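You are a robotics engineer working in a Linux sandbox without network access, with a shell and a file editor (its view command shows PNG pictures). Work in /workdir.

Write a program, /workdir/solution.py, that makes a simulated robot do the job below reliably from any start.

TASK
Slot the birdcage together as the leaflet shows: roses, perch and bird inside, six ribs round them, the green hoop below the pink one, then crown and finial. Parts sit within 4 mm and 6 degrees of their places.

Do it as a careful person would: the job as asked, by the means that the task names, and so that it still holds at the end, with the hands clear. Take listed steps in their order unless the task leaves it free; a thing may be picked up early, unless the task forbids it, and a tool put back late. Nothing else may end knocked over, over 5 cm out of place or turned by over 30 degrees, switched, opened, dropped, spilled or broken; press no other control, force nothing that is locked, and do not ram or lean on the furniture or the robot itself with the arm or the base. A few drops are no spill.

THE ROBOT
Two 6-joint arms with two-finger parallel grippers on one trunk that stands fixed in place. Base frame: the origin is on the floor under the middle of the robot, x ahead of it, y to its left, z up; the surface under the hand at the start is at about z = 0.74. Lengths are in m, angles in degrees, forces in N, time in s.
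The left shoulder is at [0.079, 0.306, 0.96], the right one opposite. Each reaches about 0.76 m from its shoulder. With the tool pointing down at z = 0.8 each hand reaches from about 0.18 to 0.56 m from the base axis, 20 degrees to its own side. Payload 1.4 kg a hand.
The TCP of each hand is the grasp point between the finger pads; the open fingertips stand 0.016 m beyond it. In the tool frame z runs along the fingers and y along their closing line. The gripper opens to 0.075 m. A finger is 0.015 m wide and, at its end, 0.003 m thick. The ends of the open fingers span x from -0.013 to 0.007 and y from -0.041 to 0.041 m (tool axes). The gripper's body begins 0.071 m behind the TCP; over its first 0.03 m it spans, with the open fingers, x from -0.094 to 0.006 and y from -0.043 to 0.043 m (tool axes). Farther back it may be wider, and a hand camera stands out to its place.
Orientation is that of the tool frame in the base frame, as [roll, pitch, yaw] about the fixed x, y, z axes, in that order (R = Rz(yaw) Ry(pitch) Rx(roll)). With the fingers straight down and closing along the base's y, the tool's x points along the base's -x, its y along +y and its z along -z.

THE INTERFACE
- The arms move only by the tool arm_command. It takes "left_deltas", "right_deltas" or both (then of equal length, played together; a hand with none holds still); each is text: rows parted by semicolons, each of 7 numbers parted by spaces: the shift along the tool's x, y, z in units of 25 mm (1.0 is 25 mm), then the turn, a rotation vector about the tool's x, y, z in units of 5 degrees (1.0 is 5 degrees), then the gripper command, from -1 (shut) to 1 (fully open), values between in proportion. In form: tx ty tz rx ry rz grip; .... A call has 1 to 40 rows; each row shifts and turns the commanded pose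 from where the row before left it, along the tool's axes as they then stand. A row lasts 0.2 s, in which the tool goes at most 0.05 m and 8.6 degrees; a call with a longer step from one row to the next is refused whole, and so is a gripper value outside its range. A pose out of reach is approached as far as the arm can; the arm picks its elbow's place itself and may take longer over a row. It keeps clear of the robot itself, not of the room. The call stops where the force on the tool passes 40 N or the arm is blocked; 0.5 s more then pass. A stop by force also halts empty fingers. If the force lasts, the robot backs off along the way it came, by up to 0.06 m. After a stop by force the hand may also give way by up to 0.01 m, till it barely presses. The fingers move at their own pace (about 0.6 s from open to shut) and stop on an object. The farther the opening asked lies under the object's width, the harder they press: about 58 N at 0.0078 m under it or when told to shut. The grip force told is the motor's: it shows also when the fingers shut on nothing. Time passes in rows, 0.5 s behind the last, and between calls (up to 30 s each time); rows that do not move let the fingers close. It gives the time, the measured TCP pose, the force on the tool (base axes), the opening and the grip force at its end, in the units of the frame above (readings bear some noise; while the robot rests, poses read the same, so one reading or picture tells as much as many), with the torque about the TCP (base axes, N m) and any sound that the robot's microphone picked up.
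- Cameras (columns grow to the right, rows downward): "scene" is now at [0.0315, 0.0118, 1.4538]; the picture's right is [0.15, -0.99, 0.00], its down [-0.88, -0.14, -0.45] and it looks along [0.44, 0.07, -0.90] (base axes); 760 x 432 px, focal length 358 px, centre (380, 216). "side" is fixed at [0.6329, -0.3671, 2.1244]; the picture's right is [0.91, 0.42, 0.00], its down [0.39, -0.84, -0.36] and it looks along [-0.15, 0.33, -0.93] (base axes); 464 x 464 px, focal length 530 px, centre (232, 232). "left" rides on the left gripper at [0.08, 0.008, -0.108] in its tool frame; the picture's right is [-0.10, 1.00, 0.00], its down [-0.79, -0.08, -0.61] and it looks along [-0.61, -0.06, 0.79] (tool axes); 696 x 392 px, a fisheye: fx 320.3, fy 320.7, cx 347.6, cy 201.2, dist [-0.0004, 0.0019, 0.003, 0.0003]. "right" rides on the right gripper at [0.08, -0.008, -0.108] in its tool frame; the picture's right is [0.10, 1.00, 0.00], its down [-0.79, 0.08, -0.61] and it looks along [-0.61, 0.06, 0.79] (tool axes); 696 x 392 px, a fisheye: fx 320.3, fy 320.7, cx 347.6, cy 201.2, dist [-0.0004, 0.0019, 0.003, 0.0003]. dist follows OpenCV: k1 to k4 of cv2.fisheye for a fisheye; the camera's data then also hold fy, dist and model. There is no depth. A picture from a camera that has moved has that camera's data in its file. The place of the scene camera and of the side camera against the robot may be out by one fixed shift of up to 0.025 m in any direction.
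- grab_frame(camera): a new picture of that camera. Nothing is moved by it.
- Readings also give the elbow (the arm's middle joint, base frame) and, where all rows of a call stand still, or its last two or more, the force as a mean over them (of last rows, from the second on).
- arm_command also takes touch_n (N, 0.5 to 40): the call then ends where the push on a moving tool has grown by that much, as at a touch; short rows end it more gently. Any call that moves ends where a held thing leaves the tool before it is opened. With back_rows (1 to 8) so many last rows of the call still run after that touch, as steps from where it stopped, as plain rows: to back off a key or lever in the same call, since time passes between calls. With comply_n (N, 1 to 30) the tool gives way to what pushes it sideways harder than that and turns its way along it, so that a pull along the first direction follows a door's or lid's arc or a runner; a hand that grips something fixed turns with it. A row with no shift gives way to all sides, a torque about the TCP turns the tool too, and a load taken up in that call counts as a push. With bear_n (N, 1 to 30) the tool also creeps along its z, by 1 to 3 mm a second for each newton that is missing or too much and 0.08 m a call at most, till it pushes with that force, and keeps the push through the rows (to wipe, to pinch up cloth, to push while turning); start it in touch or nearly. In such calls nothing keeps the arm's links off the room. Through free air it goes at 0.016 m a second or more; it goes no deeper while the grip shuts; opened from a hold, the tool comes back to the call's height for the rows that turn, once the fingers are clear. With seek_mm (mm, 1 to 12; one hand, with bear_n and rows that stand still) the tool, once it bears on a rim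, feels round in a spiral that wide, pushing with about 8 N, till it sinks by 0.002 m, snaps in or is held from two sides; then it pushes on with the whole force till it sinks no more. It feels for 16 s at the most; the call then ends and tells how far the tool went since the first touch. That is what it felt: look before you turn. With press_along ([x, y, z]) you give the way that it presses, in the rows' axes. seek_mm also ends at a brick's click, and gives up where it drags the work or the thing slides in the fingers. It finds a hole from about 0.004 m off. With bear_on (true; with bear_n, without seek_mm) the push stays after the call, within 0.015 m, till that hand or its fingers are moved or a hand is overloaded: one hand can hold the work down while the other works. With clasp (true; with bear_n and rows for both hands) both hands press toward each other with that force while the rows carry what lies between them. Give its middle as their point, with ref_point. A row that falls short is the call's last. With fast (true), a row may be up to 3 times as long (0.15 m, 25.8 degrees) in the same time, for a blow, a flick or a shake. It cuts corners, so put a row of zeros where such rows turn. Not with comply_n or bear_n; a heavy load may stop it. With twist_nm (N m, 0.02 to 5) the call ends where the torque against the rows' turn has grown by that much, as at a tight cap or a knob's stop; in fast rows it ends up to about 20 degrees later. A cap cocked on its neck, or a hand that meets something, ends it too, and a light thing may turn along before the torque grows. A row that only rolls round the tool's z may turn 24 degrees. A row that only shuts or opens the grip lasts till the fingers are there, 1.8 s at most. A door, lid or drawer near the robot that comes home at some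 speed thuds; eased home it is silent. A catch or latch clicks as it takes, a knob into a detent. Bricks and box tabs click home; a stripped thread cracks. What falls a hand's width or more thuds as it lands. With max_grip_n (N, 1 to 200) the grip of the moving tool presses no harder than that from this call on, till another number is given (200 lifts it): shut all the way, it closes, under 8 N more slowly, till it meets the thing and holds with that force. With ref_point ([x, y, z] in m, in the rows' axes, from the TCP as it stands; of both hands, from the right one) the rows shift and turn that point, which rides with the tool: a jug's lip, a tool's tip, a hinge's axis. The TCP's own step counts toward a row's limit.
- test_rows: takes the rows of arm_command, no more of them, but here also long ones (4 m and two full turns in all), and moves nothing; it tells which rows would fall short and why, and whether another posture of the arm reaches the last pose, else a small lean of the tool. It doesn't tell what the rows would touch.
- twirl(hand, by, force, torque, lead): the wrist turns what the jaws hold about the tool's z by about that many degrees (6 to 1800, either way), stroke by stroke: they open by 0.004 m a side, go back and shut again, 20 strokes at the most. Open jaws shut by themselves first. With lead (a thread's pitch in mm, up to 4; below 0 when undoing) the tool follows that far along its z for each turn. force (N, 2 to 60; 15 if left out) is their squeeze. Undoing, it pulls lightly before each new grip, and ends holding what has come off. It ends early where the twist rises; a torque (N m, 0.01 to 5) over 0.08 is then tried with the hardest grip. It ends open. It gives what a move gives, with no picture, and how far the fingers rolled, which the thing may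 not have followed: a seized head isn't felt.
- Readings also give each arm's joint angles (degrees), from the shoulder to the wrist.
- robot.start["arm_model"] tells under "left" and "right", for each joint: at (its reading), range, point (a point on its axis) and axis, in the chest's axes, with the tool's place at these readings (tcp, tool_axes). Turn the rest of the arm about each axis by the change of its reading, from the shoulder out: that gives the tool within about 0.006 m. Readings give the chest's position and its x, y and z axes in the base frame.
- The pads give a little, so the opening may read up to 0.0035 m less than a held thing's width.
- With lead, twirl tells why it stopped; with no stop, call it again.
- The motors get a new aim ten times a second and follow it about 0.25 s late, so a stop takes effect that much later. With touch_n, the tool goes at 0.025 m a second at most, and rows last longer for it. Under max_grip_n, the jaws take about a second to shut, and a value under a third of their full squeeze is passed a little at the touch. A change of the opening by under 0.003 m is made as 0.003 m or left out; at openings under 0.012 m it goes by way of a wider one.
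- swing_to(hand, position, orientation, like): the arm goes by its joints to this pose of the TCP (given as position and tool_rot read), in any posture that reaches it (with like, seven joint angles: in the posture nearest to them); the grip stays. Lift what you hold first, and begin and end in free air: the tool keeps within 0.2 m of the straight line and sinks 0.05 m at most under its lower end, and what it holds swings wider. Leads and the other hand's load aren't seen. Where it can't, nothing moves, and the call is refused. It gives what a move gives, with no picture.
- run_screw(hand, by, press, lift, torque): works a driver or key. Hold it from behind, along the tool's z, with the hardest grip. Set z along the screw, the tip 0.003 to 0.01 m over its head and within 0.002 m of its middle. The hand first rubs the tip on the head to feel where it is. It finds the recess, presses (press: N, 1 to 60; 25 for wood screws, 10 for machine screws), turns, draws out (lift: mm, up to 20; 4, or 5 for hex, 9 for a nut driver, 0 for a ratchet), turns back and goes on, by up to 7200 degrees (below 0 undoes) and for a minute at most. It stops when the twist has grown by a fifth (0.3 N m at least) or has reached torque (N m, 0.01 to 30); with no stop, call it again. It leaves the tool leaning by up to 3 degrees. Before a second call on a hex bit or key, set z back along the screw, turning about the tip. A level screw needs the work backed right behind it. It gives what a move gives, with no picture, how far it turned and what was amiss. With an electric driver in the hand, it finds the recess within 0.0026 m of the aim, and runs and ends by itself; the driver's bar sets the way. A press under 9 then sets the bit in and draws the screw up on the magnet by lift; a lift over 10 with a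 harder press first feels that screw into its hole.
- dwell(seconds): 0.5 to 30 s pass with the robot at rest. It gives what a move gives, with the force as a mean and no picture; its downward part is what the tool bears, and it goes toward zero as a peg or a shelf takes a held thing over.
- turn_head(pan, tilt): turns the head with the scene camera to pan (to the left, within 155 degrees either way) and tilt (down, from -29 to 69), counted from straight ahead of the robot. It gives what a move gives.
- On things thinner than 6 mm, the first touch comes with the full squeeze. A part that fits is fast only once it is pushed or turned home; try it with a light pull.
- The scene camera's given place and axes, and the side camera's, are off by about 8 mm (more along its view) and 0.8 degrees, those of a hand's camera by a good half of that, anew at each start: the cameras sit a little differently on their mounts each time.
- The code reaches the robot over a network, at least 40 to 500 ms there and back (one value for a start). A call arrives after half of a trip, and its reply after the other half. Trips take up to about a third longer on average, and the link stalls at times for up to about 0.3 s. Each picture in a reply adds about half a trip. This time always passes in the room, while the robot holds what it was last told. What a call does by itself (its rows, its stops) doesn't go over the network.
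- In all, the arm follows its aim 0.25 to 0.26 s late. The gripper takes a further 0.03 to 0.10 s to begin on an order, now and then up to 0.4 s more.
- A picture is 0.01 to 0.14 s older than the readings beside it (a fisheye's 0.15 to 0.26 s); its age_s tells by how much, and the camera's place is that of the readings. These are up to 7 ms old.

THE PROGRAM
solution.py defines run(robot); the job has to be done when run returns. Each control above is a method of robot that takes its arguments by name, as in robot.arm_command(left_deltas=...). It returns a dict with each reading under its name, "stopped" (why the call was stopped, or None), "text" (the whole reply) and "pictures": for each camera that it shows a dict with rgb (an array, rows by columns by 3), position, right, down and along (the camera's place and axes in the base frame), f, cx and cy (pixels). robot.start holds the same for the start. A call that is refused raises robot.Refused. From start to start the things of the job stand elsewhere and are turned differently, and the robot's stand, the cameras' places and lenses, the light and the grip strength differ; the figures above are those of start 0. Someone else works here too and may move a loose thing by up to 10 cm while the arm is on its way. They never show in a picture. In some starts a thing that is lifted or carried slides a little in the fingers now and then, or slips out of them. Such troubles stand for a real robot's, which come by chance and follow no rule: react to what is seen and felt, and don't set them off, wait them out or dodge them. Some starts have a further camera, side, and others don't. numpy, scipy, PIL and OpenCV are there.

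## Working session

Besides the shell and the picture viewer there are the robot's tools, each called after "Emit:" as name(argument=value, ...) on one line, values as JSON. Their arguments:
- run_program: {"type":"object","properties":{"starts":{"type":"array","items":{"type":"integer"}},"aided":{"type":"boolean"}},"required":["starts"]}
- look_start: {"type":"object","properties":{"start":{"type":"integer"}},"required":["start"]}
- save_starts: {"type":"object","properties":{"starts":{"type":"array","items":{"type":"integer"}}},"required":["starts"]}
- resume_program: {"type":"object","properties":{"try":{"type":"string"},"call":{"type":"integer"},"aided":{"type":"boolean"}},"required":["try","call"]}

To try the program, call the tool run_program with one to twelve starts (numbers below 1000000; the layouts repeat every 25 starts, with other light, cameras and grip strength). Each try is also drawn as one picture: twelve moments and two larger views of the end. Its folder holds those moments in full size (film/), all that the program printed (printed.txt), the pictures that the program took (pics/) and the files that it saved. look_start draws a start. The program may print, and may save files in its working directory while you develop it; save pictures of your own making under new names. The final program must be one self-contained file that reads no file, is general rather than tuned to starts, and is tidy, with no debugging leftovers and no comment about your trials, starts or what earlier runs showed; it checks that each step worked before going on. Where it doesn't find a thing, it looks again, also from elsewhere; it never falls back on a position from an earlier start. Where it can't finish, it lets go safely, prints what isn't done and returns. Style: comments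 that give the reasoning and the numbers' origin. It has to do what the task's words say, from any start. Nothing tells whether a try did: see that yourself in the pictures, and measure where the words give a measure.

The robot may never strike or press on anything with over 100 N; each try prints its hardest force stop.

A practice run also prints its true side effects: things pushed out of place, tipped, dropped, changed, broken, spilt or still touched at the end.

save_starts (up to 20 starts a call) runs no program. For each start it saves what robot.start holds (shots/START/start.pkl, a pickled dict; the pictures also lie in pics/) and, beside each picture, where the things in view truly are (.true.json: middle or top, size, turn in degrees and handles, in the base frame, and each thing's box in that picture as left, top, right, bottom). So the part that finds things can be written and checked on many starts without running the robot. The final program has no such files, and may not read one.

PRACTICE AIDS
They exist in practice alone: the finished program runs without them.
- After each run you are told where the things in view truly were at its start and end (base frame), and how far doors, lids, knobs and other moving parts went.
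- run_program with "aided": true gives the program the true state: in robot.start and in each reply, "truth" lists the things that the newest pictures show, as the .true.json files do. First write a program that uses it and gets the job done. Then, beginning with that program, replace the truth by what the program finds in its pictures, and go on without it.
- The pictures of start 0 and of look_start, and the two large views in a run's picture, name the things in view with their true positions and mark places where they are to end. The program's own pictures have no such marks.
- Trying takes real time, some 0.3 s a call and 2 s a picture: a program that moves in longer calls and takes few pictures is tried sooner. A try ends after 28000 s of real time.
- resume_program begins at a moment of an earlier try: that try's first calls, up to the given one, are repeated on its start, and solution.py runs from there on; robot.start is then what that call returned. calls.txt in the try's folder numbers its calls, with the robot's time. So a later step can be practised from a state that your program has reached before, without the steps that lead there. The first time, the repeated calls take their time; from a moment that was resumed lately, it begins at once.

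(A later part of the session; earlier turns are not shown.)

```bash
cd /workdir && cat src/i_grasps.py; cat dev.py exp.py build.py tools/env.py tools/t81.py; ls tools runs; du -sh runs/* | tail -20
```

```text
# ----------------------------------------------------------------------------------------------
# Grasps, and where each part belongs
# ----------------------------------------------------------------------------------------------

# G is the tool's pose in the part's frame. cost ranks them: 0 for a firm, plain hold, 3 for a makeshift.
Grasp = collections.namedtuple("Grasp", "G width cost")
SPARE = 18              # the jaws open by so much more than the part is wide, where there is room


def fan(centre, closing, width, cost=0.0, depths=(7,), both_ways=True, step=15):
    """All grasps that close along one line, the fingers coming from any side. depth: the line's z in the tool."""
    closing = unit(closing)
    first = unit(np.cross(closing, Z if abs(closing[2]) < 0.9 else X))
    grasps = []
    for y in (closing, -closing)[:1 + both_ways]:
        for angle, depth in itertools.product(range(0, 360, step), depths):
            z = turn(y * angle) @ first
            x = np.cross(y, z)
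            # The pad's middle lies further back in x the further up the finger it is.
            grasps.append(Grasp(pose(np.c_[x, y, z], np.array(centre) - depth * z + 0.3 * (14 - depth) * x), width,
                                cost + 0.15 * max(depth - 7, 0)))
    return grasps


def off_a_top(grasps, up, underside):
    """For a flat part that lies on the mat: these grasps raised till the fingertips end 1 mm over its underside."""
    raised = []
    for G, width, cost in grasps:
        if G[:3, 2] @ up < -0.6:
            lowest = (carry(G, [[FINGER_FRONT, 0, 16], [FINGER[0, 1], 0, 16]]) @ up).min()
            raised.append(Grasp(shifted(G, up * (underside + 1 - lowest)), width, cost + 1))
    return raised


def rib_grasps():
    """By its faces at various heights, or, less firmly, by its edges. The lower, the nearer the hold is to the tab."""
    grasps = [g for r, z, cost in ((63, 22, 0.5), (60.5, 50, 0), (59, 75, 0), (55.5, 100, 0.2), (52.5, 120, 0.8), (24, 149, 3.5))
              for g in fan([r - SLOT_RADIUS, 0, z], Y, RIB_THICKNESS, cost, depths=(3, 9))]
    for r, z, width, cost in ((63.2, 22, 18, 2.4), (60, 58, 12.5, 2.8), (59, 75, 14, 3.0)):
        edges = fan([r - SLOT_RADIUS, 0, z], X, width, cost)
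        grasps += edges + off_a_top(edges, Y, -RIB_THICKNESS / 2) + off_a_top(edges, -Y, -RIB_THICKNESS / 2)
    return grasps


def bird_grasps():
    """Across the wings; by the tail; from the peg's tip to the back; from beak to tail; by the head; or round the
    breast, one pad in the hollow behind the head."""
    grasps = fan([-1, 0, 15], Y, 22, depths=(7, 11)) + fan([-22, 0, 16.5], [0.42, 0, 0.91], 2, 3.0, depths=(9, 13))
    grasps += fan([-2, 0, 8.5], [-0.15, 0, 1], 34, 3.5, depths=(8, 12)) + fan([0, 0, 22], [1, 0, 0.15], 53, 2.2, depths=(8, 12))
    grasps += [g for yaw in (50, 70, 90, 110, 130) for g in fan([13.5, 0, 27], heading(yaw), 14, 3.5, depths=(11,))]
    spine, nape = turn(-Y * 32)[:, 0], turn(-Y * 32)[:, 2]      # a plane square to nape touches both back and head
    for lean in range(-60, 61, 15):
        around = fan([8.3, 0, 18.5], turn(spine * lean) @ nape, 23, 1.0 + abs(lean) / 100, depths=(8, 12))
        grasps += [g for g in around if abs(g.G[:3, 2] @ spine) < 0.6]
    return grasps


def hoop_grasps(inner):
    return fan([-inner - 26, 0, 3], Y, 14, depths=(10, 13), step=5)


def without_clashes(kind, grasps):
    """Those grasps whose open fingers come in clear of the part itself, and that shut on nothing wider."""
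    tree, kept = cKDTree(SOLIDS[kind].skin(1.5)), []
    for grasp in grasps:
        gaps = []
        for opening, back in ((grasp.width + 4, 0), (grasp.width + SPARE, 15), (grasp.width + SPARE, 35)):
            centres, radii = gripper_balls(round(opening))
            gaps.append(tree.query(carry(grasp.G, centres - Z * back), distance_upper_bound=50)[0] - radii)
            gaps.append(gaps[-1][centres[:, 2] < -70] - 4)          # the body keeps further off than the fingers
        if np.concatenate(gaps).min() > 0:
            kept.append(grasp)
    return kept


# A round part's twins stand in for the grasps that close the other way round.
GRASPS = {kind: without_clashes(kind, grasps) for kind, grasps in {
    "rose": fan(Z * 15.5, Y, 27, depths=(5, 9), both_ways=False, step=10),
    "perch": (fan(Z * 46.5, Y, 16, depths=(7, 11), both_ways=False, step=10)
              + fan(Z * 24, Y, 14, 1.0, depths=(7, 11), both_ways=False, step=10)
              + fan(Z * 20.5, Z, 61, 3.0, depths=(10,), step=360)),                 # end to end
    "finial": fan(Z * 15, Y, 16, depths=(7, 11), both_ways=False, step=10),
    "crown": fan(Z * 6.5, Y, 55, depths=(10, 13), both_ways=False, step=10),
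    "bird": bird_grasps(),
    "rib": rib_grasps(),
    "green hoop": hoop_grasps(GREEN_INNER),
    "pink hoop": hoop_grasps(PINK_INNER),
}.items()}

ROUND, PEGGED = ("rose", "perch", "finial", "crown"), ("rose", "perch", "bird", "rib", "finial")


def twins(kind):
    """The turns that leave a part looking the same."""
    step = 15 if kind in ROUND else 180 if "hoop" in kind else 360
    return np.array([pose(turn(Z * a)) for a in range(0, 360, step)])


def in_slot(angle):
    return pose(turn(Z * angle), heading(angle) * SLOT_RADIUS + Z * FLOOR_TOP)


def over_floor(height, yaw=0.0):
    return pose(turn(Z * yaw), Z * (FLOOR_TOP + height))


# The leaflet's order. The far ribs go in first, while the near side is still open to reach through. The hoops lie on
# the ribs' two ledges with their tabs front and back, the crown on the ribs' shoulders; the bird looks to the right.
PLACES = ([("rose", pose(p=heading(angle) * ROSE_RADIUS + Z * FLOOR_TOP)) for angle in ROSE_ANGLES]
          + [("perch", over_floor(0)), ("bird", over_floor(51, -70))]
          + [("rib", in_slot(angle)) for angle in SLOT_ANGLES]
          + [("green hoop", over_floor(35)), ("pink hoop", over_floor(88)), ("crown", over_floor(155)),
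             ("finial", over_floor(176))])
IN_RACK = [pose(turn(Z * 180), [-14.3, 145 + 46 * k, RACK_TOP]) for k in range(6)]
ON_RAILS = {"green hoop": pose(p=[10, -187, 8]), "pink hoop": pose(p=[10, -366, 8])}


def first_place(kind):
    return [name for name, _ in PLACES].index(kind)


# How far above its place a part first has to fit (a peg's length; for the green hoop the upper ledge, for the pink one
# where the ribs' arcs begin), and how far above it the part is free to move sideways.
ENTRY = {"rose": 8, "perch": 10, "bird": 8, "rib": 18, "green hoop": 52, "pink hoop": 24, "crown": 10, "finial": 8}
FREE = {"rose": 20, "perch": 22, "bird": 18, "rib": 28, "green hoop": 145, "pink hoop": 93, "crown": 22, "finial": 18}
# The place whose part bears a kind, where that part has play in its own seat; and the place that, once filled, shuts it in.
BEARER = {"bird": 3, "finial": 13}
SHUT_IN_BY = {"rose": 8, "perch": 4, "bird": 8, "rib": 11, "green hoop": 12, "pink hoop": 13, "crown": 14}
STAND_OFF = 35          # the hand comes in, and backs off, by this much

# away is the direction from the tool's pose to its stand-off: back along the fingers, or else straight up.
Stance = collections.namedtuple("Stance", "cost hand grasp tool opening away")


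def moved(poses, by):
    poses = np.array(poses)
    poses[..., :3, 3] += by
    return poses


def backed(poses):
    return moved(poses, -STAND_OFF * poses[..., :3, 2])


def stand_off(stance):
    return shifted(stance.tool, STAND_OFF * stance.away)


def stances(room, hand, kind, T, lift, grasps, margin=1.0, turns=None):
    """The ways in which a hand can hold a part that is at T, open there, back off, and go up by lift; best first.

    Plans are made with a margin of 1; less is asked of a hold that is already taken, or where there is no other way.
    turns are further poses of the part, relative to T, that will do as well."""
    if not grasps:
        return []
    tools = (T @ (twins(kind) if turns is None else turns))[:, None] @ np.array([g.G for g in grasps])
    which, tools = np.tile(np.arange(len(grasps)), len(tools)), tools.reshape(-1, 4, 4)
    reach = np.minimum(*(joints_for(hand, room.board @ poses)[1] for poses in (tools, moved(tools, Z * lift))))
    left = reach > 7 * margin
    left[left] = room.roughly_clear(tools[left], 2 * margin)
    widths, itself, found = np.array([g.width for g in grasps])[which], cKDTree(carry(T, SOLIDS[kind].skin())), []

    def sieve(those, gaps, by, jaws):
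        gaps = np.minimum(gaps, room.clearance(hand, moved(tools[those], by), jaws))
        return those[gaps > 2.5 * margin], gaps[gaps > 2.5 * margin]

    for width in set(widths):
        rest, least = np.nonzero(left & (widths == width))[0], 30.0
        for up, jaws in ((0, width + 6), (lift / 2, width), (lift, width)):
            rest, least = sieve(rest, least, up * Z, jaws)
        for spare, upward in itertools.product((SPARE, 10, 6), (False, True)):
            away, opening = np.where(upward, Z, -tools[:, :3, 2]), min(width + spare, WIDEST)
            use = left[rest] & (joints_for(hand, room.board @ moved(tools[rest], STAND_OFF * away[rest]))[1] > 5 * margin)
            those, gaps = rest[use], least[use]
            for back in (0, 15, STAND_OFF):
                those, gaps = sieve(those, gaps, back * away[those], opening)
                if upward and back:
                    centres, radii = gripper_balls(round(opening))
                    apart = itself.query(place_all(moved(tools[those], back * Z), centres), distance_upper_bound=40)[0] - radii
                    those, gaps = those[apart.min(1) > 1.5], gaps[apart.min(1) > 1.5]
            # A hold turns out some degrees off the planned one, which swings the camera and the wrist by some 8 mm.
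            risks = max(margin - 0.4, 0) * np.maximum(10 - room.outer_clearance(hand, tools[those]), 0)
            for k, gap, risk in zip(those, gaps, risks):
                left[k], grasp = False, grasps[which[k]]
                cost = grasp.cost / 2 + (SPARE - spare) ** 2 / 45 + 0.2 * upward + 6 / gap + 25 / min(reach[k], 35) + risk
                found.append(Stance(cost, hand, grasp, tools[k], opening, away[k]))
    return sorted(found, key=lambda s: s.cost)


def best_of_each(stances_):
    """The cheapest stance for each hand and grasp, from a list that is sorted by cost."""
    best = {}
    for stance in stances_:
        best.setdefault((stance.hand, id(stance.grasp)), stance)
    return best
"""Development harness: loads src, records every call."""
import glob,pickle,time,sys,os,traceback
os.environ['OMP_NUM_THREADS']='1'; os.environ['OPENBLAS_NUM_THREADS']='1'
for _f in sorted(glob.glob('/workdir/src/*.py')): exec(compile(open(_f).read(),_f,'exec'))
cv2.setNumThreads(1)
np.set_printoptions(precision=1,suppress=True,linewidth=200)
_log=open('log.txt','a'); _t0=time.time()
def log(*a):
    print('%5.0f'%(time.time()-_t0),*[('%.2f'%x if isinstance(x,(float,np.floating)) else x) for x in a],file=_log,flush=True)
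_print=print
def print(*a,**k):
    _print(*a,**k)
    if 'file' not in k: log('PRINT',*a)
class Recorder:
    def __init__(s,robot): s._r=robot; s.start=robot.start; s.Refused=robot.Refused; s.calls=0; s.shots=0; s.last=robot.start; s.truth=robot.start.get('truth'); s.f=open('calls.pkl','ab')
    def __getattr__(s,name):
        def call(**k):
            r=getattr(s._r,name)(**k); s.calls+=1
            if r.get('truth'): s.truth=r['truth']
            pickle.dump((name,k,{a:b for a,b in r.items() if a not in('pictures','text')}),s.f); s.f.flush()
            if name=='grab_frame':
                s.shots+=1; s.pic=r['pictures'][k['camera']]
            elif name!='test_rows':
                s.last=r; h='left' if 'left_deltas' in k else 'right'
                o={a:b for a,b in k.items() if not a.endswith('deltas')}
                snd=[l for l in r['text'].split('\n') if 'sound' in l.lower() or 'heard' in l.lower()]
                log('     #%d'%s.calls,name[:3],h[0],k.get(h+'_deltas','').count(';')+1,o or '','F',np.array(r[h+'_wrist_force']).round(0),'w %.1f/%.0fN'%(r[h+'_grip_width']*1000,r[h+'_grip_force']),r['stopped'] or '',*snd,*['SHORT %s'%v for x,v in r.items() if 'reach' in x],*['LEANT '+x for x in r if 'leant' in x])
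            return r
        return call
JOB=None
def th(T): z=T[:3,2]; return '%d/%d/r%d'%(round(angle_between(z,-Z)),round(np.degrees(np.arctan2(z[1],z[0]))),round(T[2,0]*10))
def gs(s): return '%s w%s @%s %s open %s c%.1f'%(s.hand[0],s.grasp and s.grasp.width,s.grasp and carry(s.grasp.G,Z*7).round().astype(int).tolist(),th(s.tool) if s.tool is not None else '',s.opening,s.cost)
def ps(T): return 'None' if T is None else '%s tilt %.1f yaw %.1f'%(T[:3,3],angle_between(T[:3,2],Z),np.degrees(np.arctan2(T[1,0],T[0,0]))) + (' axis %.0f'%np.degrees(np.arctan2(T[1,2],T[0,2])) if T[2,2]<.95 else '')
_look=Rig.look
def look(self,cam,things,cage):
    before=self.tool(cam) if cam in HANDS else None; b0=self.anchor; v=_look(self,cam,things,cage); r=self.robot; v.n=r.shots
    pic=dict(r.pic); pic['rgb']=np.asarray(pic['rgb'],np.uint8)
    pickle.dump(dict(pic=pic,cam=cam,read={k:x for k,x in r.last.items() if k not in('pictures','text')},T=v.T,tool=getattr(v,'tool',None),located=v.located,white=self.white[cam],opening=getattr(v,'opening',0),board=self.board,floor=self.floor,truth=r.truth,call=r.calls,
        screens=[(round(self.opening(h)),self.tool(h)) for h in HANDS],arms=v.arms,parts=[(p.kind,p.T,p.place) for p in JOB.parts],hold=JOB.hold and (JOB.hold.hand,JOB.parts.index(JOB.hold.part),JOB.hold.P)),open('shot%03d.pkl'%r.shots,'wb'))
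    log('     #%d'%r.calls,'shot',r.shots,cam[0],'' if getattr(v,'has_mat',1) else 'NOMAT','NOT LOCATED' if not v.located else '' if before is None else step_between(before,v.tool),'' if b0 is self.anchor else 'BOARD MOVED %s'%step_between(b0,self.anchor)); return v
Rig.look=look
def wrap(name,before=None,after=None):
    f=getattr(Job,name)
    def g(self,*a,**k):
        if before: log('  '+name,before(self,*a,**k))
        r=f(self,*a,**k)
        if after: log('   ='+name,after(self,r,*a,**k))
        return r
    setattr(Job,name,g)
def save(J,tag):
    g=J.rig; h=J.hold
    d=dict(misread=MISREAD,calls=g.robot.calls,shots=g.robot.shots,rig={k:v for k,v in vars(g).items() if k not in('robot','first_views','finger_views','error','reply')},reply={k:v for k,v in g.reply.items() if k!='pictures'},
      error={k:vars(e) for k,e in g.error.items()},parts=[{k:v for k,v in vars(p).items() if k not in('solid','views')} for p in J.parts],hold=h and dict(vars(h),part=J.parts.index(h.part)),
      job={k:v for k,v in vars(J).items() if k not in('rig','hold','parts')})
    pickle.dump(d,open('state%04d.pkl'%g.robot.calls,'wb')); return '%s [state %d] t=%.0f'%(tag,g.robot.calls,g.reply['clock'])
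def restore(path,robot):
    global JOB
    d=pickle.load(open(path,'rb')); J=JOB=Job.__new__(Job); g=J.rig=Rig.__new__(Rig); vars(g).update({'anchor':d['rig']['board'],'blocked':False,**d['rig']}); g.robot=robot; g.reply=robot.last=d['reply']; g.first_views=[]; g.finger_views={h:[None]*4 for h in HANDS}
    MISREAD.update(d.get('misread',{})); robot.calls,robot.shots=d['calls'],d['shots']; g.error={}; vars(J).update({'last_pick':np.eye(4),**d['job']})
    for k,e in d['error'].items(): g.error[k]=ArmError.__new__(ArmError); vars(g.error[k]).update(e)
    J.parts=[Part(p['kind']) for p in d['parts']]
    for p,q in zip(J.parts,d['parts']): vars(p).update(q)
    J.hold=None
    if d['hold']: J.hold=Hold.__new__(Hold); vars(J.hold).update(d['hold']); J.hold.part=J.parts[d['hold']['part']]
    return J
_init=Job.__init__
def init(self,robot):
    global JOB
    JOB=self; _init(self,robot); log('board',ps(self.rig.board))
Job.__init__=init
_n=[None]
def mark(J,n):
    if n!=_n[0]: _n[0]=n; log('FILL',n,PLACES[n][0],'t=%.0f'%J.rig.reply['clock'])
    return save(J,'')
wrap('fetch',mark); wrap('pass_on',mark); wrap('audit',lambda J:save(J,''))
_refit=Job.refit
def refit(J,p,*a):
    f=_refit(J,p,*a); log('   =refit',p.kind,'sup %.2f n %d'%(f.support,f.count),'off',(f.T-PLACES[p.place][1])[:3,3] if p.place is not None else '',np.round(difference(p.kind,PLACES[p.place][1],f.T)[1],1) if p.place is not None else ps(f.T)); return f
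Job.refit=refit
wrap('pick',lambda J,p,s:'%s at %s: %s'%(p.kind,ps(p.T),gs(s)))
wrap('sight',None,lambda J,r,p,v:'%s %s'%(r,ps(p.T)))
wrap('hand_over',lambda J,m:'giver %s %s taker %s c%.1f'%(th(m.giver_tool),m.giver_tool[:3,3].round(),gs(m.taker),m.cost))
wrap('set_down',lambda J,s:gs(s)); wrap('put_down',lambda J:'')
wrap('insert',lambda J,n,s:gs(s))
wrap('search',lambda J,kind=None,earlier=():kind,lambda J,r,*a,**k:'lost %s'%[p.kind for p in J.lost()])
wrap('watch',None,lambda J,r,h,*a:'%s %s %s'%(r,th(J.rig.tool(h)),J.rig.tool(h)[:3,3].round()))
_measure=Job.measure
def measure(J,*w):
    P=J.hold.P; r=_measure(J,*w); h=J.hold; kind=h.part.kind; T=h.part.T
    n=next((k for k in range(len(PLACES)) if not J.filling(k)),0); tip=carry(T,-Z*ENTRY[kind]*(kind in PEG_DEPTH or kind=='rib'))-J.target(n)[:3,3]
    log('   =measure sup %.2f dP %s'%(h.worth,step_between(P,h.P)),'tip %s h %.1f lean %s'%(tip[:2],T[2,3]-J.target(n)[2,3],(turn_of(swing(Z,T[:3,2]))[:2] if kind in ROUND else min((step_between(J.target(n)@t,T)[3:] for t in twins(kind)),key=np.linalg.norm))) if np.hypot(*tip[:2])<25 else ps(T))
    return r
Job.measure=measure
_fc=Job.follow_cage
def follow_cage(J,v):
    f=J.rig.floor; _fc(J,v)
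    if J.rig.floor is not f: log('   CAGE MOVED',ps(J.rig.floor))
Job.follow_cage=follow_cage
_gr=grow_route
def grow_route(*a):
    r=_gr(*a); log('   RRT',r and len(r),r and '%.0f deg'%np.abs(np.diff(r,axis=0)).max(1).sum()); return r
wrap('push',lambda J,h:h)
wrap('verify',None,lambda J,r,p,n,v:'%s off %s'%(p.kind,np.round(difference(p.kind,J.target(n),p.T),1)))
PATIENCE=1500
_run=run
def drop_test(robot,seed):
    """ribs only; each is let fall once on its way"""
    global PATIENCE
    PATIENCE=1150
    dice=np.random.default_rng(seed); dropped=set(); gone=set(); tries=collections.Counter()
    _filling=Job.filling; Job.filling=lambda J,n: True if n is not None and (n<5 or n>10) else _filling(J,n)
    _loose=Job.loose; Job.loose=lambda J,k:[p for p in _loose(J,k) if id(p) not in gone]
    _follow=Rig.follow
    def follow(g,hand,way,**o):
        h=JOB.hold
        if h and h.hand==hand and h.part.kind=='rib' and id(h.part) not in dropped and len(way)>3 and np.linalg.norm(way[0][:3,3]-way[-1][:3,3])>80:
            dropped.add(id(h.part)); k=max(2,int(len(way)*dice.uniform(.25,1.0)))
            _follow(g,hand,way[:k],pace=25); log('DROP at',ps(g.tool(hand)@h.P)); g.set_jaws(hand,25); g.robot.dwell(seconds=1); g.set_jaws(hand,0)
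            raise Trouble('test drop')
        return _follow(g,hand,way,**o)
    Rig.follow=follow
    _pp=Job.plan_pick
    def plan_pick(J,n):
        for p in J.loose('rib'):
            if not in_box(p.T[:3,3],RACK) or p.T[2,2]<.9:
                tries[id(p)]+=1
                if tries[id(p)]>6: gone.add(id(p)); log('ABANDONED',ps(p.T)); raise Trouble('abandoned')
        return _pp(J,n)
    Job.plan_pick=plan_pick
    _regain=Job.regain
    def regain(J):
        p=J.hold and J.hold.part; _regain(J)
    J=Job(robot); J.search(earlier=J.rig.first_views); J.assemble(); J.finish()
def run(robot):
    s=int(os.getcwd().split('start')[-1])
    if robot.start['clock']>0:
        J=restore(open('/workdir/resume.txt').read().strip(),robot); J.assemble(); J.finish()
    elif s in (35,76,69): drop_test(robot,s)
    else: _run(robot)
"""build.py [dev]: solution.py = the src files in order; with dev, the recorder is appended."""
import glob,sys
text=''.join(open(f).read().rstrip('\n')+'\n\n\n' for f in sorted(glob.glob('/workdir/src/*.py'))).rstrip('\n')+'\n'
if 'dev' in sys.argv:
    dev=open('/workdir/dev.py').read(); dev=dev[dev.index('cv2.setNumThreads'):]
    text='import os\nos.environ["OMP_NUM_THREADS"]="1"; os.environ["OPENBLAS_NUM_THREADS"]="1"\n'+text+'\n\nimport pickle,time,sys,traceback\n'+dev+'\n'+open('/workdir/exp.py').read()+'''
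_inner=run
def run(robot):
    try: _inner(Recorder(robot))
    except Exception:
        log(traceback.format_exc()); raise
'''
open('/workdir/solution.py','w').write(text); compile(text,'solution.py','exec'); print(text.count('\n'),'lines')
import sys,glob,pickle,time,json,os
for _f in sorted(glob.glob('/workdir/src/*.py')): exec(compile(open(_f).read(),_f,'exec'))
np.set_printoptions(precision=2,suppress=True,linewidth=200)
_o=dict(globals()); exec(open('/workdir/tools/old_board.py').read(),_o); old_locate=_o['locate_camera']
def rundir(run):
    a=str(run).split('s'); return sorted(glob.glob(f'/workdir/runs/{int(a[0]):03d}_start'+(a[1] if len(a)>1 else '*')))[0]
def load(run,n): return pickle.load(open(f'{rundir(run)}/shot{int(n):03d}.pkl','rb'))
def start(s): return pickle.load(open(f'/workdir/shots/{s}/start.pkl','rb'))
def truth(s):
    out={}
    for f in sorted(glob.glob(f'/workdir/shots/{s%25}/pics/*.true.json')):
        for t in json.load(open(f))['things']: out[(t['name'],tuple(t['centre']))]=t
    return list(out.values())
def true_board(s):
    t=[t for t in truth(s) if t['name']=='green hoop'][0]; c=np.array(t['centre'])*1000
    return pose(p=[c[0]-10,c[1]+187,746])
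def read_pose(rd,h): return pose(Rotation.from_euler('xyz',rd[h+'_tool_rot'],degrees=True).as_matrix(),np.array(rd[h+'_position'])*1000)
_s=open('/workdir/tools/meas.py').read(); exec(_s[_s.index('def ortho'):_s.index('def loc6')])
def loc(run,n):
    d=load(run,n); v=View(d['pic']); B=true_board(int(rundir(run).split('start')[1])); g=inverse(B)@v.told
    r=old_locate(v,g,(12,3)); v.T=r[0] if r else g; v.ok=r is not None; v.read=d['read']; v.tool=inverse(B)@read_pose(d['read'],d['cam']) if d['cam'] in('left','right') else None; v.guess=g; v.hand=d['cam']
    v.opening=d['read'][d['cam']+'_grip_width']*1000 if d['cam'] in HANDS else 0; balance(v)
    return v
def balance(v):
    w=white_of(v); v.balanced=v.rgb/(w if w is not None else np.float32([180,180,180])); return v
def overlay(v,items,centre,half=34,S=300,screens=(),gamma=.75,dots=True):
    c=v.pixels(centre); h=half*v.f[0]/np.linalg.norm(centre-v.T[:3,3]); k=2*h/S; sg=-1 if v.dist is not None else 1
    im=cv2.warpAffine(v.rgb[:,:,::-1].copy(),np.array([[sg*k,0,c[0]-sg*h],[0,sg*k,c[1]-sg*h]]),(S,S),flags=cv2.INTER_CUBIC|cv2.WARP_INVERSE_MAP)
    im=np.uint8(255*np.clip(im/255,0,1)**gamma).copy()
    for j,(solid,T) in enumerate(items):
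        for p in (v.pixels(outline(solid,T,v,[*v.screens,*screens],2.5)[0])-c)*sg/k+S/2: cv2.circle(im,tuple(np.int32(p*16)),12,((0,0,255),(0,255,255),(255,255,0))[j%3],-1,cv2.LINE_AA,4)
    return im
def shot(run,n):
    d=load(run,n); v=View(d['pic']); v.T=d['T']; v.tool=d['tool']; v.located=d['located']; v.balanced=v.rgb/d['white']; v.opening=d['opening']; v.hand=d['cam']; v.d=d; v.n=n
    v.screens=[(gripper_solid(round(v.opening)),v.tool)] if v.tool is not None else []
    if 'screens' in d: v.screens=[(gripper_solid(o),T) for o,T in d['screens']]+[(BEAM,inverse(d['board']))]; v.arms=d['arms']; v.parts=d['parts']
    return v
def calls(run):
    f=open(rundir(run)+'/calls.pkl','rb'); out=[]
    while True:
        try: out.append(pickle.load(f))
        except EOFError: return out

def known(v,*but): return [(WOODWORK,np.eye(4)),(FLOOR,v.d.get("floor",np.eye(4)))]+[(SOLIDS[k],T) for i,(k,T,_) in enumerate(v.parts) if T is not None and i not in but]
def ps(T): return 'None' if T is None else '%s tilt %.1f yaw %.1f'%(T[:3,3].round(1),angle_between(T[:3,2],Z),np.degrees(np.arctan2(T[1,0],T[0,0])))
def th(T): z=T[:3,2]; return '%d/%d/r%d'%(round(angle_between(z,-Z)),round(np.degrees(np.arctan2(z[1],z[0]))),round(T[2,0]*10))
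def gs(s): return '%s w%s @%s %s open %s c%.1f'%(s.hand[0],s.grasp and s.grasp.width,s.grasp and carry(s.grasp.G,Z*7).round().astype(int).tolist(),th(s.tool) if s.tool is not None else '',s.opening,s.cost)
def montage(ims,cols=4,name='a'):
    ims=list(ims)
    while len(ims)%cols: ims.append(0*ims[0])
    cv2.imwrite('/workdir/v/%s.png'%name,np.vstack([np.hstack(ims[i:i+cols]) for i in range(0,len(ims),cols)]))
# support of the floor's marks at the believed place, shot by shot
exec(open('/workdir/tools/env.py').read())
run=sys.argv[1]
for n in range(int(sys.argv[2]),int(sys.argv[3])):
    try: v=shot(run,n)
    except FileNotFoundError: continue
    if not v.located: continue
    F=v.d['floor']; o=[(v,marks_outline(FLOOR_MARKS,F,v,known(v)))]
    f=fit_move(o,np.eye(4),spread_of([2.5,2.5,.01],[.01,.01,1.5]),4,300)
    print(n,v.hand[0],'call',v.d['call'],'n',f.count,'sup %.2f'%f.support,end=' | ')
runs:
002_start1
004_start1
005_start9
006_start9
007_start29
007_start4
008_start29
008_start4
008_start54
009_start29
009_start4
009_start54
010_start29
010_start4
010_start54
011_start4
011_start6
011_start7
011_start8
012_start13
012_start7
013_start13
013_start7
014_start10
014_start11
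014_start12
014_start13
014_start14
014_start17
014_start22
014_start7
015_start36
015_start39
015_start42
015_start48
016_start25
016_start28
016_start30
016_start44
017_start27
017_start31
017_start33
017_start41
017_start46
017_start47
017_start49
017_start53
018_start51
018_start57
018_start59
018_start60
018_start62
018_start63
018_start65
018_start79
019_start26
019_start34
019_start37
019_start50
019_start56
019_start68
019_start70
019_start71
020_start43
020_start45
020_start55
020_start61
020_start67
020_start73
020_start84
020_start87
021_start35
021_start67
021_start69
021_start76

tools:
cam.py
col.py
col2.py
crop.py
ed.py
env.py
fing.py
fing2.py
fric.py
fric2.py
g0.py
kin0.py
lg.sh
meas.py
mont.py
old_board.py
play.py
sh.py
t1.py
t10.py
t11.py
t12.py
t13.py
t14.py
t15.py
t16.py
t17.py
t18.py
t19.py
t2.py
t20.py
t21.py
t22.py
t23.py
t24.py
t25.py
t26.py
t27.py
t28.py
t29.py
t3.py
t30.py
t31.py
t32.py
t33.py
t34.py
t35.py
t36.py
t37.py
t38.py
t39.py
t4.py
t40.py
t41.py
t42.py
t43.py
t44.py
t45.py
t46.py
t47.py
t48.py
t49.py
t5.py
t50.py
t51.py
t52.py
t53.py
t54.py
t55.py
t56.py
t57.py
t58.py
t59.py
t6.py
t60.py
t61.py
t62.py
t63.py
t7.py
t8.py
t80.py
t81.py
t82.py
t9.py
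truth.py
up.py
4.0K	runs/019_start26
4.0K	runs/019_start34
4.0K	runs/019_start37
12K	runs/019_start50
4.0K	runs/019_start56
12K	runs/019_start68
12K	runs/019_start70
12K	runs/019_start71
4.0K	runs/020_start43
4.0K	runs/020_start45
4.0K	runs/020_start55
4.0K	runs/020_start61
4.0K	runs/020_start67
4.0K	runs/020_start73
4.0K	runs/020_start84
4.0K	runs/020_start87
55M	runs/021_start35
303M	runs/021_start67
320M	runs/021_start69
280M	runs/021_start76
```

```bash
cd /workdir && cat src/g_room.py; cat tools/ed.py tools/t46.py tools/t48.py
```

```text
# ----------------------------------------------------------------------------------------------
# Clearance. An arm is a set of balls; what stands around is a cloud of surface points.
# ----------------------------------------------------------------------------------------------

CAMERA_RADIUS = 22


@functools.lru_cache(256)
def gripper_balls(opening):
    """Centres in the tool's frame and radii, for the fingers, the body, the camera and its stalk."""
    balls, z = [], 14.8
    while z > -62:
        back, thick = (np.interp(-z, -FINGER[:, 0], FINGER[:, k]) for k in (1, 2))
        r = thick / 2
        count = int((FINGER_FRONT - back - thick) / max(4, 1.4 * r)) + 2
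        balls += [(x, side * (opening / 2 + r), z, r)
                  for x in np.linspace(FINGER_FRONT - r, back + r, count) for side in (-1, 1)]
        z -= max(3.5, 1.3 * r)
    balls += [(x, y, -75, 16) for x in (-8, -30, -52, -76) for y in (-35, -12, 12, 35)]
    balls += [(-44, 0, z, 32) for z in (-105, -130, -155, -180)]
    balls += [(x, 0, -120, 10) for x in (0, 15, 30, 45, 60)] + [(82, y, -110, CAMERA_RADIUS) for y in (-6, 6)]
    balls = np.array(balls)
    return balls[:, :3], balls[:, 3]


OUTERMOST = np.array([[0, 0, 14, 0], [82, 0, -110, CAMERA_RADIUS], [-44, 0, -180, 32],
                      *([x, y, -75, 16] for x in (-8, -76) for y in (-35, 35))], float)


def place_all(poses, points):
    return points @ np.swapaxes(poses[:, :3, :3], 1, 2) + poses[:, None, :3, 3]


def arm_balls(hand, board, poses, opening, load=None):
    """The whole arm's balls in the board's frame, for an array of tool poses. load: a solid and its pose in the tool."""
    points, axes, _ = chain(hand, joints_for(hand, board @ poses)[0])
    shoulder, elbow, wrist, fork = points[:, 1], points[:, 2], points[:, 3], points[:, 4]
    links = np.stack([shoulder + s * (elbow - shoulder) for s in (0.4, 0.7, 1)]
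                     + [elbow + s * (wrist - elbow) for s in (0.2, 0.4, 0.6, 0.8, 1)]
                     + [fork + out * axes[:, 4] for out in (35, 62)], 1)               # the wrist's yaw motor
    centres, radii = gripper_balls(round(opening))
    if load is not None:
        skin = carry(load[1], load[0].skin(5.0))
        centres, radii = np.r_[centres, skin], np.r_[radii, np.zeros(len(skin))]
    return (np.concatenate([place_all(poses, centres), carry(inverse(board), links)], 1),
            np.r_[radii, 48, 48, 52, 48, 45, 45, 42, 42, 38, 42])


def gaps_to_arm(centres, radii, other_arm):
    """The gap from each ball of each row to another arm's balls.

    The robot refuses to bring two arms' links, which are the balls over 35 mm, within some 30 mm of each other."""
    others, sizes = other_arm
    links, their_links = radii > 35, sizes > 35
    apart = (cdist(centres.reshape(-1, 3), others) - sizes).reshape(*centres.shape[:2], -1)
    return np.minimum(apart[..., their_links].min(-1) - 30 * links, apart[..., ~their_links].min(-1) - 8 * links) - radii


BEAM_FRONT, BEAM_Z = 165, (790, 856)      # base frame: the beam that both arms stand on, as their cameras see it
BEAM = Solid([(block([-50, BEAM_FRONT], [-450, 450], BEAM_Z), "dark")])
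LEAFLET_FRONT = MAT[1] + 45               # the leaflet stands behind the mat


class Room:
    """What a hand has to keep clear of: things as (solid, pose) pairs, and perhaps the other arm's balls."""

    CUBE, CUBES, CORNER = 5, (140, 280, 70), np.array([-400, -700, -30])

    def __init__(self, board, things, other_arm=None):
        self.board, self.other_arm = board, other_arm
        self.tree = cKDTree(np.vstack([np.zeros((0, 3))] + [carry(T, solid.skin()) for solid, T in things]),
                            leafsize=32, balanced_tree=False, compact_nodes=False)
        self.field = np.zeros(self.CUBES, np.float32)         # distances from the cubes' middles, filled in as needed

    def _distance(self, points, slack=0.0):
        return np.minimum(self.tree.query(points, eps=slack, distance_upper_bound=95)[0], 95)

    def _rough_distance(self, points):
        cubes = np.clip(((points - self.CORNER) / self.CUBE).astype(int), 0, np.array(self.CUBES) - 1)
        index = np.ravel_multi_index(np.moveaxis(cubes, -1, 0), self.CUBES)
        new = np.unique(index[self.field.flat[index] == 0])
        middles = (np.transpose(np.unravel_index(new, self.CUBES)) + 0.5) * self.CUBE + self.CORNER
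        self.field.flat[new] = self._distance(middles, 0.15)
        return self.field.flat[index]

    def ball_gaps(self, centres, radii, exact_under=None):
        """The gap round each ball of each row. It is exact for the row's nearest balls, or else under exact_under."""
        gap = self._rough_distance(centres) - radii
        near = gap < (np.minimum(gap.min(1, keepdims=True), 25) if exact_under is None else exact_under) + self.CUBE
        gap[near] = self._distance(centres[near]) - radii[np.nonzero(near)[1]]
        # It does no harm if a fingertip or a load grazes the mat, so for them it counts as a little lower.
        gap = np.minimum(gap, centres[..., 2] - ground_under(centres) - radii + 2.5 * (radii < 3))
        gap = np.minimum(gap, np.maximum(LEAFLET_FRONT - centres[..., 0], centres[..., 2] - 350) - radii)
        x, _, z = np.moveaxis(carry(self.board, centres), -1, 0)
        # The robot refuses to bring a gripper within some 13 mm of the beam; the cameras' balls hold 5 of these already.
        beam = np.hypot(np.maximum(x - BEAM_FRONT, 0), z - np.clip(z, *BEAM_Z)) - np.where(radii == CAMERA_RADIUS, 8, 13)
        gap = np.minimum(gap, beam - radii)
        return gap if self.other_arm is None or not len(gap) else np.minimum(gap, gaps_to_arm(centres, radii, self.other_arm))

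    def gaps(self, centres, radii):
        """The least gap for each row of balls; gaps over 30 mm aren't told apart."""
        return np.minimum(self.ball_gaps(centres, radii).min(1), 30)

    def roughly_clear(self, poses, margin):
        """A quick first sieve for tool poses, by the gripper's outermost balls alone."""
        return self.gaps(place_all(poses, OUTERMOST[:, :3]), OUTERMOST[:, 3]) > margin

    def clearance(self, hand, poses, opening, load=None):
        """For each tool pose the least gap round the arm and its load."""
        return self.gaps(*arm_balls(hand, self.board, poses, opening, load)) if len(poses) else np.zeros(0)

    def outer_clearance(self, hand, poses):
        """The same for all that lies behind the fingers, whose balls are the larger ones."""
        if not len(poses):
            return np.zeros(0)
        centres, radii = arm_balls(hand, self.board, poses, 0)
        return self.gaps(centres[:, radii > 15], radii[radii > 15])


def straight(A, B, step=10.0):
    """Poses on the straight way from A to B, without A."""
    change = step_between(A, B)
    count = int(max(np.linalg.norm(change[:3]) / step, np.linalg.norm(change[3:]) / 3)) + 1
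    return np.array([nudged(A, change * k / count) for k in range(1, count + 1)])


def evenly(a, b):
    """Postures at most 2 degrees apart that turn each joint evenly from a to b, without a."""
    count = int(np.abs(b - a).max() / 2) + 1
    return a + np.arange(1, count + 1)[:, None] / count * (b - a)


def grow_route(starts, goals, free):
    """Postures from one of the starts to one of the goals with free(a, b) between each two, or None.

    Two trees grow towards random postures and towards each other till they meet (RRT-Connect)."""
    trees, dice = [[[q] for q in starts], [[q] for q in goals]], np.random.default_rng(2)

    def extend(tree, target):
        route = min(tree, key=lambda r: np.abs(r[-1] - target).max())
        for q in [*evenly(route[-1], target)[5:-1:6], target]:
            if not free(route[-1], q):
                return route, False
            route = [*route, q]
            tree.append(route)
        return route, True

    for k in range(400):
        target = starts[0] + dice.random() * (goals[0] - starts[0]) + dice.normal(0, 15 + k / 10, 6)
        one, _ = extend(trees[k % 2], np.clip(target, JOINT_LOW + 20, JOINT_HIGH - 10))
        two, met = extend(trees[1 - k % 2], one[-1])
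        if met:
            rest = (one + two[-2::-1])[::-1 if k % 2 else 1]
            route = [rest.pop(0)]
            while rest:
                rest = rest[next(j for j in reversed(range(len(rest))) if j == 0 or free(route[-1], rest[j])):]
                route.append(rest.pop(0))
            return route
    return None


def find_way(room, hand, A, B, opening, load, roundabout, share=1.0):
    """A way from A to B that stays in reach and keeps its distance from everything, or None. Without
    roundabout only plain ways are tried: up or back, across, and down.

    The hand and its load keep 20 mm off and the arm's links 28, or a share of that. Near either end a ball may come
    12 mm closer than it is there, but no closer than the closest of them; further on it has to gain room steadily."""
    ends, radii = arm_balls(hand, room.board, np.array([A, B]), opening, load)
    gaps, wanted = room.ball_gaps(ends, radii, 40), np.where(radii > 25, 28, 20) * share
    at_ends = np.maximum(gaps.min(1, keepdims=True), gaps - 12 / share ** 2) - 1.5
    least_room = min(3.0, *joints_for(hand, room.board @ np.array([A, B]))[1]) - 1
    # The hand stays over the table, away from the robot's trunk and head.
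    x, _, z = carry(room.board, [A[:3, 3], B[:3, 3]]).T
    least_x, most_z = min(200, *x - 30), max(1150, *z + 30)

    def fine(way):
        x, _, z = carry(room.board, way[:, :3, 3]).T
        if joints_for(hand, room.board @ way)[1].min() < least_room or x.min() < least_x or z.max() > most_z:
            return False
        for k in range(min(4, len(way))):
            centres = arm_balls(hand, room.board, way[k::4], opening, load)[0]
            away = np.linalg.norm(centres[:, None] - ends, axis=-1)
            need = np.minimum(wanted, (at_ends + 0.25 * share * np.maximum(away - 25, 0)).min(1))
            if (room.ball_gaps(centres, radii, need) < need).any():
                return False
        return True

    def poses(postures):
        return inverse(room.board) @ chain(hand, postures)[2]

    def exits(T):
        """Postures that a straight move up or back along the fingers leads to."""
        moves = ((40, 0), (15, 40), (90, 0), (60, 60), (150, 0), (130, 70), (220, 30))
        stops = [U for up, back in moves for U in [shifted(T, Z * up - T[:3, 2] * back)] if fine(straight(T, U))]
        return joints_for(hand, room.board @ np.array([T, *stops]))[0]

    def free(a, b):
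        return fine(poses(evenly(a, b)))

    starts, goals = exits(A), exits(B)
    pairs = sorted(itertools.product(starts, goals), key=lambda p: np.abs(np.diff([starts[0], *p, goals[0]], axis=0)).max(1).sum())
    route = next((pair for pair in pairs if free(*pair)), None) or roundabout and grow_route(starts, goals, free)
    if not route:
        return find_way(room, hand, A, B, opening, load, True, 0.5) if roundabout and share == 1 else None
    return np.concatenate([straight(A, poses(route[0])), *(poses(evenly(a, b)) for a, b in zip(route, route[1:])),
                           straight(poses(route[-1]), B)])
def edit(p, *pairs):
    p='/workdir/'+p; s=open(p).read()
    for old,new in pairs:
        if isinstance(old,tuple):
            a=s.index(old[0]); b=s.index(old[1],a) if old[1] else len(s); s=s[:a]+new+s[b:]
        else:
            assert s.count(old)==1,(p,old,s.count(old)); s=s.replace(old,new)
    open(p,'w').write(s)
# kinematic dry run with travel. usage: t46.py [-v] layouts...
exec(open('/workdir/tools/env.py').read())
PIC=start(0)['pictures']; BASE={h:View(PIC[h]) for h in HANDS}
class Bot:
    Refused=KeyError
    def __init__(s,st): s.T={h:read_pose(st,h) for h in HANDS}; s.w=dict.fromkeys(HANDS,75.); s.block=dict.fromkeys(HANDS,0.); s.clock=0; s.n=0; s.rows=0; s.trace=[]
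    def reply(s):
        r=dict(stopped=None,clock=s.clock)
        for h in HANDS: r.update({h+'_position':s.T[h][:3,3]/1000,h+'_tool_rot':Rotation.from_matrix(s.T[h][:3,:3]).as_euler('xyz',degrees=True),h+'_grip_width':s.w[h]/1000,h+'_wrist_force':[0,0,1]})
        return r
    def arm_command(s,**k):
        h='left' if 'left_deltas' in k else 'right'; rows=np.array([x.split() for x in k[h+'_deltas'].split(';')],float)
        for r in rows:
            assert np.linalg.norm(r[:3])*25<50 and np.linalg.norm(r[3:6])*5<8.6
            T=s.T[h]@pose(turn(r[3:6]*5),r[:3]*25); q=joints_for(h,T)[0]
            if min((q-JOINT_LOW).min(),(JOINT_HIGH-q).min())<0: print('[OUT OF REACH',h,q.round(),']',end=' '); s.clock+=2; return dict(s.reply(),**{'out of reach':'short'})
            s.T[h]=T; s.w[h]=max((r[6]+1)*37.5,s.block[h]); s.trace.append((h,s.T[h]))
        s.clock+=.2*len(rows)+.8; s.n+=1; s.rows+=len(rows); return s.reply()
class NoError:
    last_joints=np.zeros(6)
    def __init__(s,h,dq): s.h,s.dq=h,dq
    def true_pose(s,r): return chain(s.h,joints_for(s.h,r)[0]+s.dq)[2],np.eye(6)
    def reading_for(s,T): return chain(s.h,joints_for(s.h,T)[0]-s.dq)[2]
    def moved_to(s,r): pass
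class FakeRig(Rig):
    def __init__(s,n,board):
        s.robot=Bot(start(n)); s.reply=s.robot.reply(); s.board=s.anchor=board; s.blocked=False; s.floor=np.eye(4); s.error={h:NoError(h,DICE.normal(0,[.7,1,1,1.5,1.7,2.5])+DICE.normal(0,3.5)*np.array([0,-.65,1,-1.1,0,0])) for h in HANDS}; MISREAD.update({h:s.error[h].dq+DICE.normal(0,.8,6) for h in HANDS}); giving_poses.cache_clear(); print(n,{h:e.dq.round() for h,e in s.error.items()}); s.mount=MOUNT; s.aim={h:s.reading(h) for h in HANDS}; s.asked=dict.fromkeys(HANDS,WIDEST); s.pics=0
    def look(s,h,things=(),cage=()):
        v=copy.copy(BASE[h]); s._expect(h,v); v.located=True; s.pics+=1; return v
def levelled(k,T): return at_rest(k,T,T[:3,3]+Z*100)
def gs(s): return '%s w%d @%s %s o%d c%.1f'%(s.hand[0],s.grasp.width,str(carry(s.grasp.G,Z*7).round().astype(int).tolist()).replace(' ',''),th(s.tool),s.opening,s.cost)
_fw=find_way; _gr=grow_route
def grow_route(*a):
    t=time.time(); r=_gr(*a); print('[RRT %s %s %.0fs]'%(r and len(r),r and round(np.abs(np.diff(r,axis=0)).max(1).sum()),time.time()-t),end=' '); return r
def find_way(*a):
    if len(a)==8: print('[HALF]',end=' ')
    return _fw(*a)
class Dry(Job):
    def __init__(s,n):
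        d=pickle.load(open('/workdir/layouts/%d.pkl'%n,'rb')); s.rig=FakeRig(n,nudged(d['board'],np.r_[DICE.normal(0,3,3),0,0,DICE.normal(0,.6)])); s.hold=None; s.last_pick=None; s.failed=[]; s.audit_due=False; s.parts=[Part(k) for k,_ in PLACES]; s.n=n; s.last=None; s.t0=time.time()
        for k,T in d['parts']+[('rib',T) for T in IN_RACK]+list(ON_RAILS.items()): s.lost(k)[0].T=levelled(k,T)
        for h in HANDS: s.park(h)
    def sight(s,p,v): p.T=levelled(p.kind,p.T); return True
    def refit(s,p,*a): return Fit(p.T,np.eye(6),.9,100,.9)
    def follow_cage(s,v): pass
    def measure(s,*w):
        h=s.hold; g=s.rig; T=g.tool(h.hand)@h.P
        if s.goal is not None and T[2,3]<s.goal: g.robot.T[h.hand]=shifted(g.robot.T[h.hand],Z*(s.goal-T[2,3])); g.reply=g.robot.reply(); g.aim[h.hand]=g.reading(h.hand)
        s.things(); return [s.look(c) for c in (h.hand,*w)]
    goal=None
    def close_on(s,p,st): s.rig.robot.block[st.hand]=st.grasp.width; h=Job.close_on(s,p,st); s.rig.robot.block[OTHER[st.hand]]=0; k=.4 if p.solid.radius>50 else 1; h.P=nudged(h.P,DICE.normal(0,[1,.3,1,1*k,2.5*k,1*k]),Z*7); return h
    def let_go(s,st): s.rig.robot.block[st.hand]=0; Job.let_go(s,st)
    def fetch(s,n):
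        if n!=s.last: print('\n%d %s t%d/%ds:'%(s.n,PLACES[n][0][:6],s.rig.robot.clock,time.time()-s.t0),end=' '); s.last=n
        Job.fetch(s,n)
    def pick(s,p,st): print('PICK',p.kind[0],gs(st),end=' '); Job.pick(s,p,st)
    def hand_over(s,m): print('-> meet %.1f'%m.cost,th(m.giver_tool),gs(m.taker),end=' '); Job.hand_over(s,m)
    def put_down(s): print('[PUT DOWN]',end=' '); Job.put_down(s)
    def set_down(s,st): print('-> down',th(st.tool),end=' '); Job.set_down(s,st)
    def insert(s,n,st):
        print('-> in',th(st.tool),'o%d c%.1f'%(st.opening,st.cost),end=' '); s.goal=(st.tool@inverse(st.grasp.G))[2,3]
        try: Job.insert(s,n,st)
        finally: s.goal=None
    def watch(s,*a):
        r=Job.watch(s,*a)
        if not r: print('[NO WATCH]',end=' ')
        return r
    def search(s,kind=None,earlier=()): raise SystemExit('search')
    def regain(s):
        s.tr=getattr(s,'tr',0)+1; Job.regain(s)
        if s.tr>6: raise SystemExit('too many')
def fit_solid(solid,T,*a,**k): return Fit(T,np.eye(6),.9,100,.9)
if __name__=='__main__':
  for n in [int(a) for a in sys.argv[1:] if a.isdigit()]:
    DICE=np.random.default_rng(n); J=Dry(n%25)
    try: J.assemble(); J.finish()
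    except SystemExit as e: print(e)
    b=J.rig.robot; print('\n%d DONE %d/15 clock %d calls %d rows %d pics %d cpu %d'%(n,sum(p.place is not None for p in J.parts),b.clock,b.n,b.rows,J.rig.pics,time.time()-J.t0),flush=True)
# smoke test: replays the pictures of a run into the present code. usage: t48.py RUN state...
exec(open('/workdir/tools/t46.py').read().split("class NoError")[0])
import traceback
os.chdir('/tmp')
_d=open('/workdir/dev.py').read(); exec(_d[_d.index('def restore'):_d.index('_init=Job')])
run_=sys.argv[1]
class Replay(Bot):
    def __init__(s): s.n=s.rows=0; s.trace=[]; s.clock=0; s.block=dict.fromkeys(HANDS,0.)
    def set(s,rd): s.T={h:read_pose(rd,h) for h in HANDS}; s.w={h:rd[h+'_grip_width']*1000 for h in HANDS}
    def grab_frame(s,camera):
        for k in range(s.shots+1,s.shots+6):
            d=load(run_,k)
            if d['cam']==camera: break
        else: raise SystemExit('no shot')
        s.shots=k; s.set(d['read']); J.rig.reply=s.reply(); J.rig.aim={h:J.rig.reading(h) for h in HANDS}; print('shot',k,camera[0],end='; ')
        return dict(pictures={camera:d['pic']})
_co=Job.close_on
def close_on(s,p,st): s.rig.robot.block[st.hand]=st.grasp.width; h=_co(s,p,st); s.rig.robot.block[OTHER[st.hand]]=0; return h
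Job.close_on=close_on
_lg=Job.let_go
def let_go(s,st): s.rig.robot.block[st.hand]=0; _lg(s,st)
Job.let_go=let_go
_m=Job.measure
def measure(s,*w):
    r=_m(s,*w); print('measure %.2f'%s.hold.worth,[v.located for v in r],ps(s.hold.part.T)); return r
Job.measure=measure
for n in map(int,sys.argv[2:]):
    R=Replay(); J=restore('%s/state%04d.pkl'%(rundir(run_),n),R) if False else None
    d=pickle.load(open('%s/state%04d.pkl'%(rundir(run_),n),'rb')); d.setdefault('job',{}); d['rig'].setdefault('floor',np.eye(4)); d['job'].setdefault('failed',[]); d['job'].setdefault('last_pick',np.eye(4)); d['job'].setdefault('audit_due',False)
    if d['hold']: d['hold'].setdefault('plain',True); d['hold'].setdefault('worth',1.); d['hold'].setdefault('troubles',0)
    pickle.dump(d,open('/tmp/st.pkl','wb')); J=restore('/tmp/st.pkl',R); R.set(J.rig.reply); J.failed=[]
    if J.hold: R.block[J.hold.hand]=J.hold.width
    number=next(k for k in range(15) if not J.filling(k)); print('\n== state',n,number,PLACES[number][0])
    try:
        for _ in range(4):
            if J.filling(number): break
            try: J.pass_on(number) if J.hold else J.fetch(number)
            except Trouble as e: print('TROUBLE',e); J.regain(); break
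        if not J.hold: J.audit(); print('audit',[(p.kind,p.amiss) for p in J.parts if p.place is not None])
    except SystemExit as e: print(e)
    except Exception: traceback.print_exc()
```

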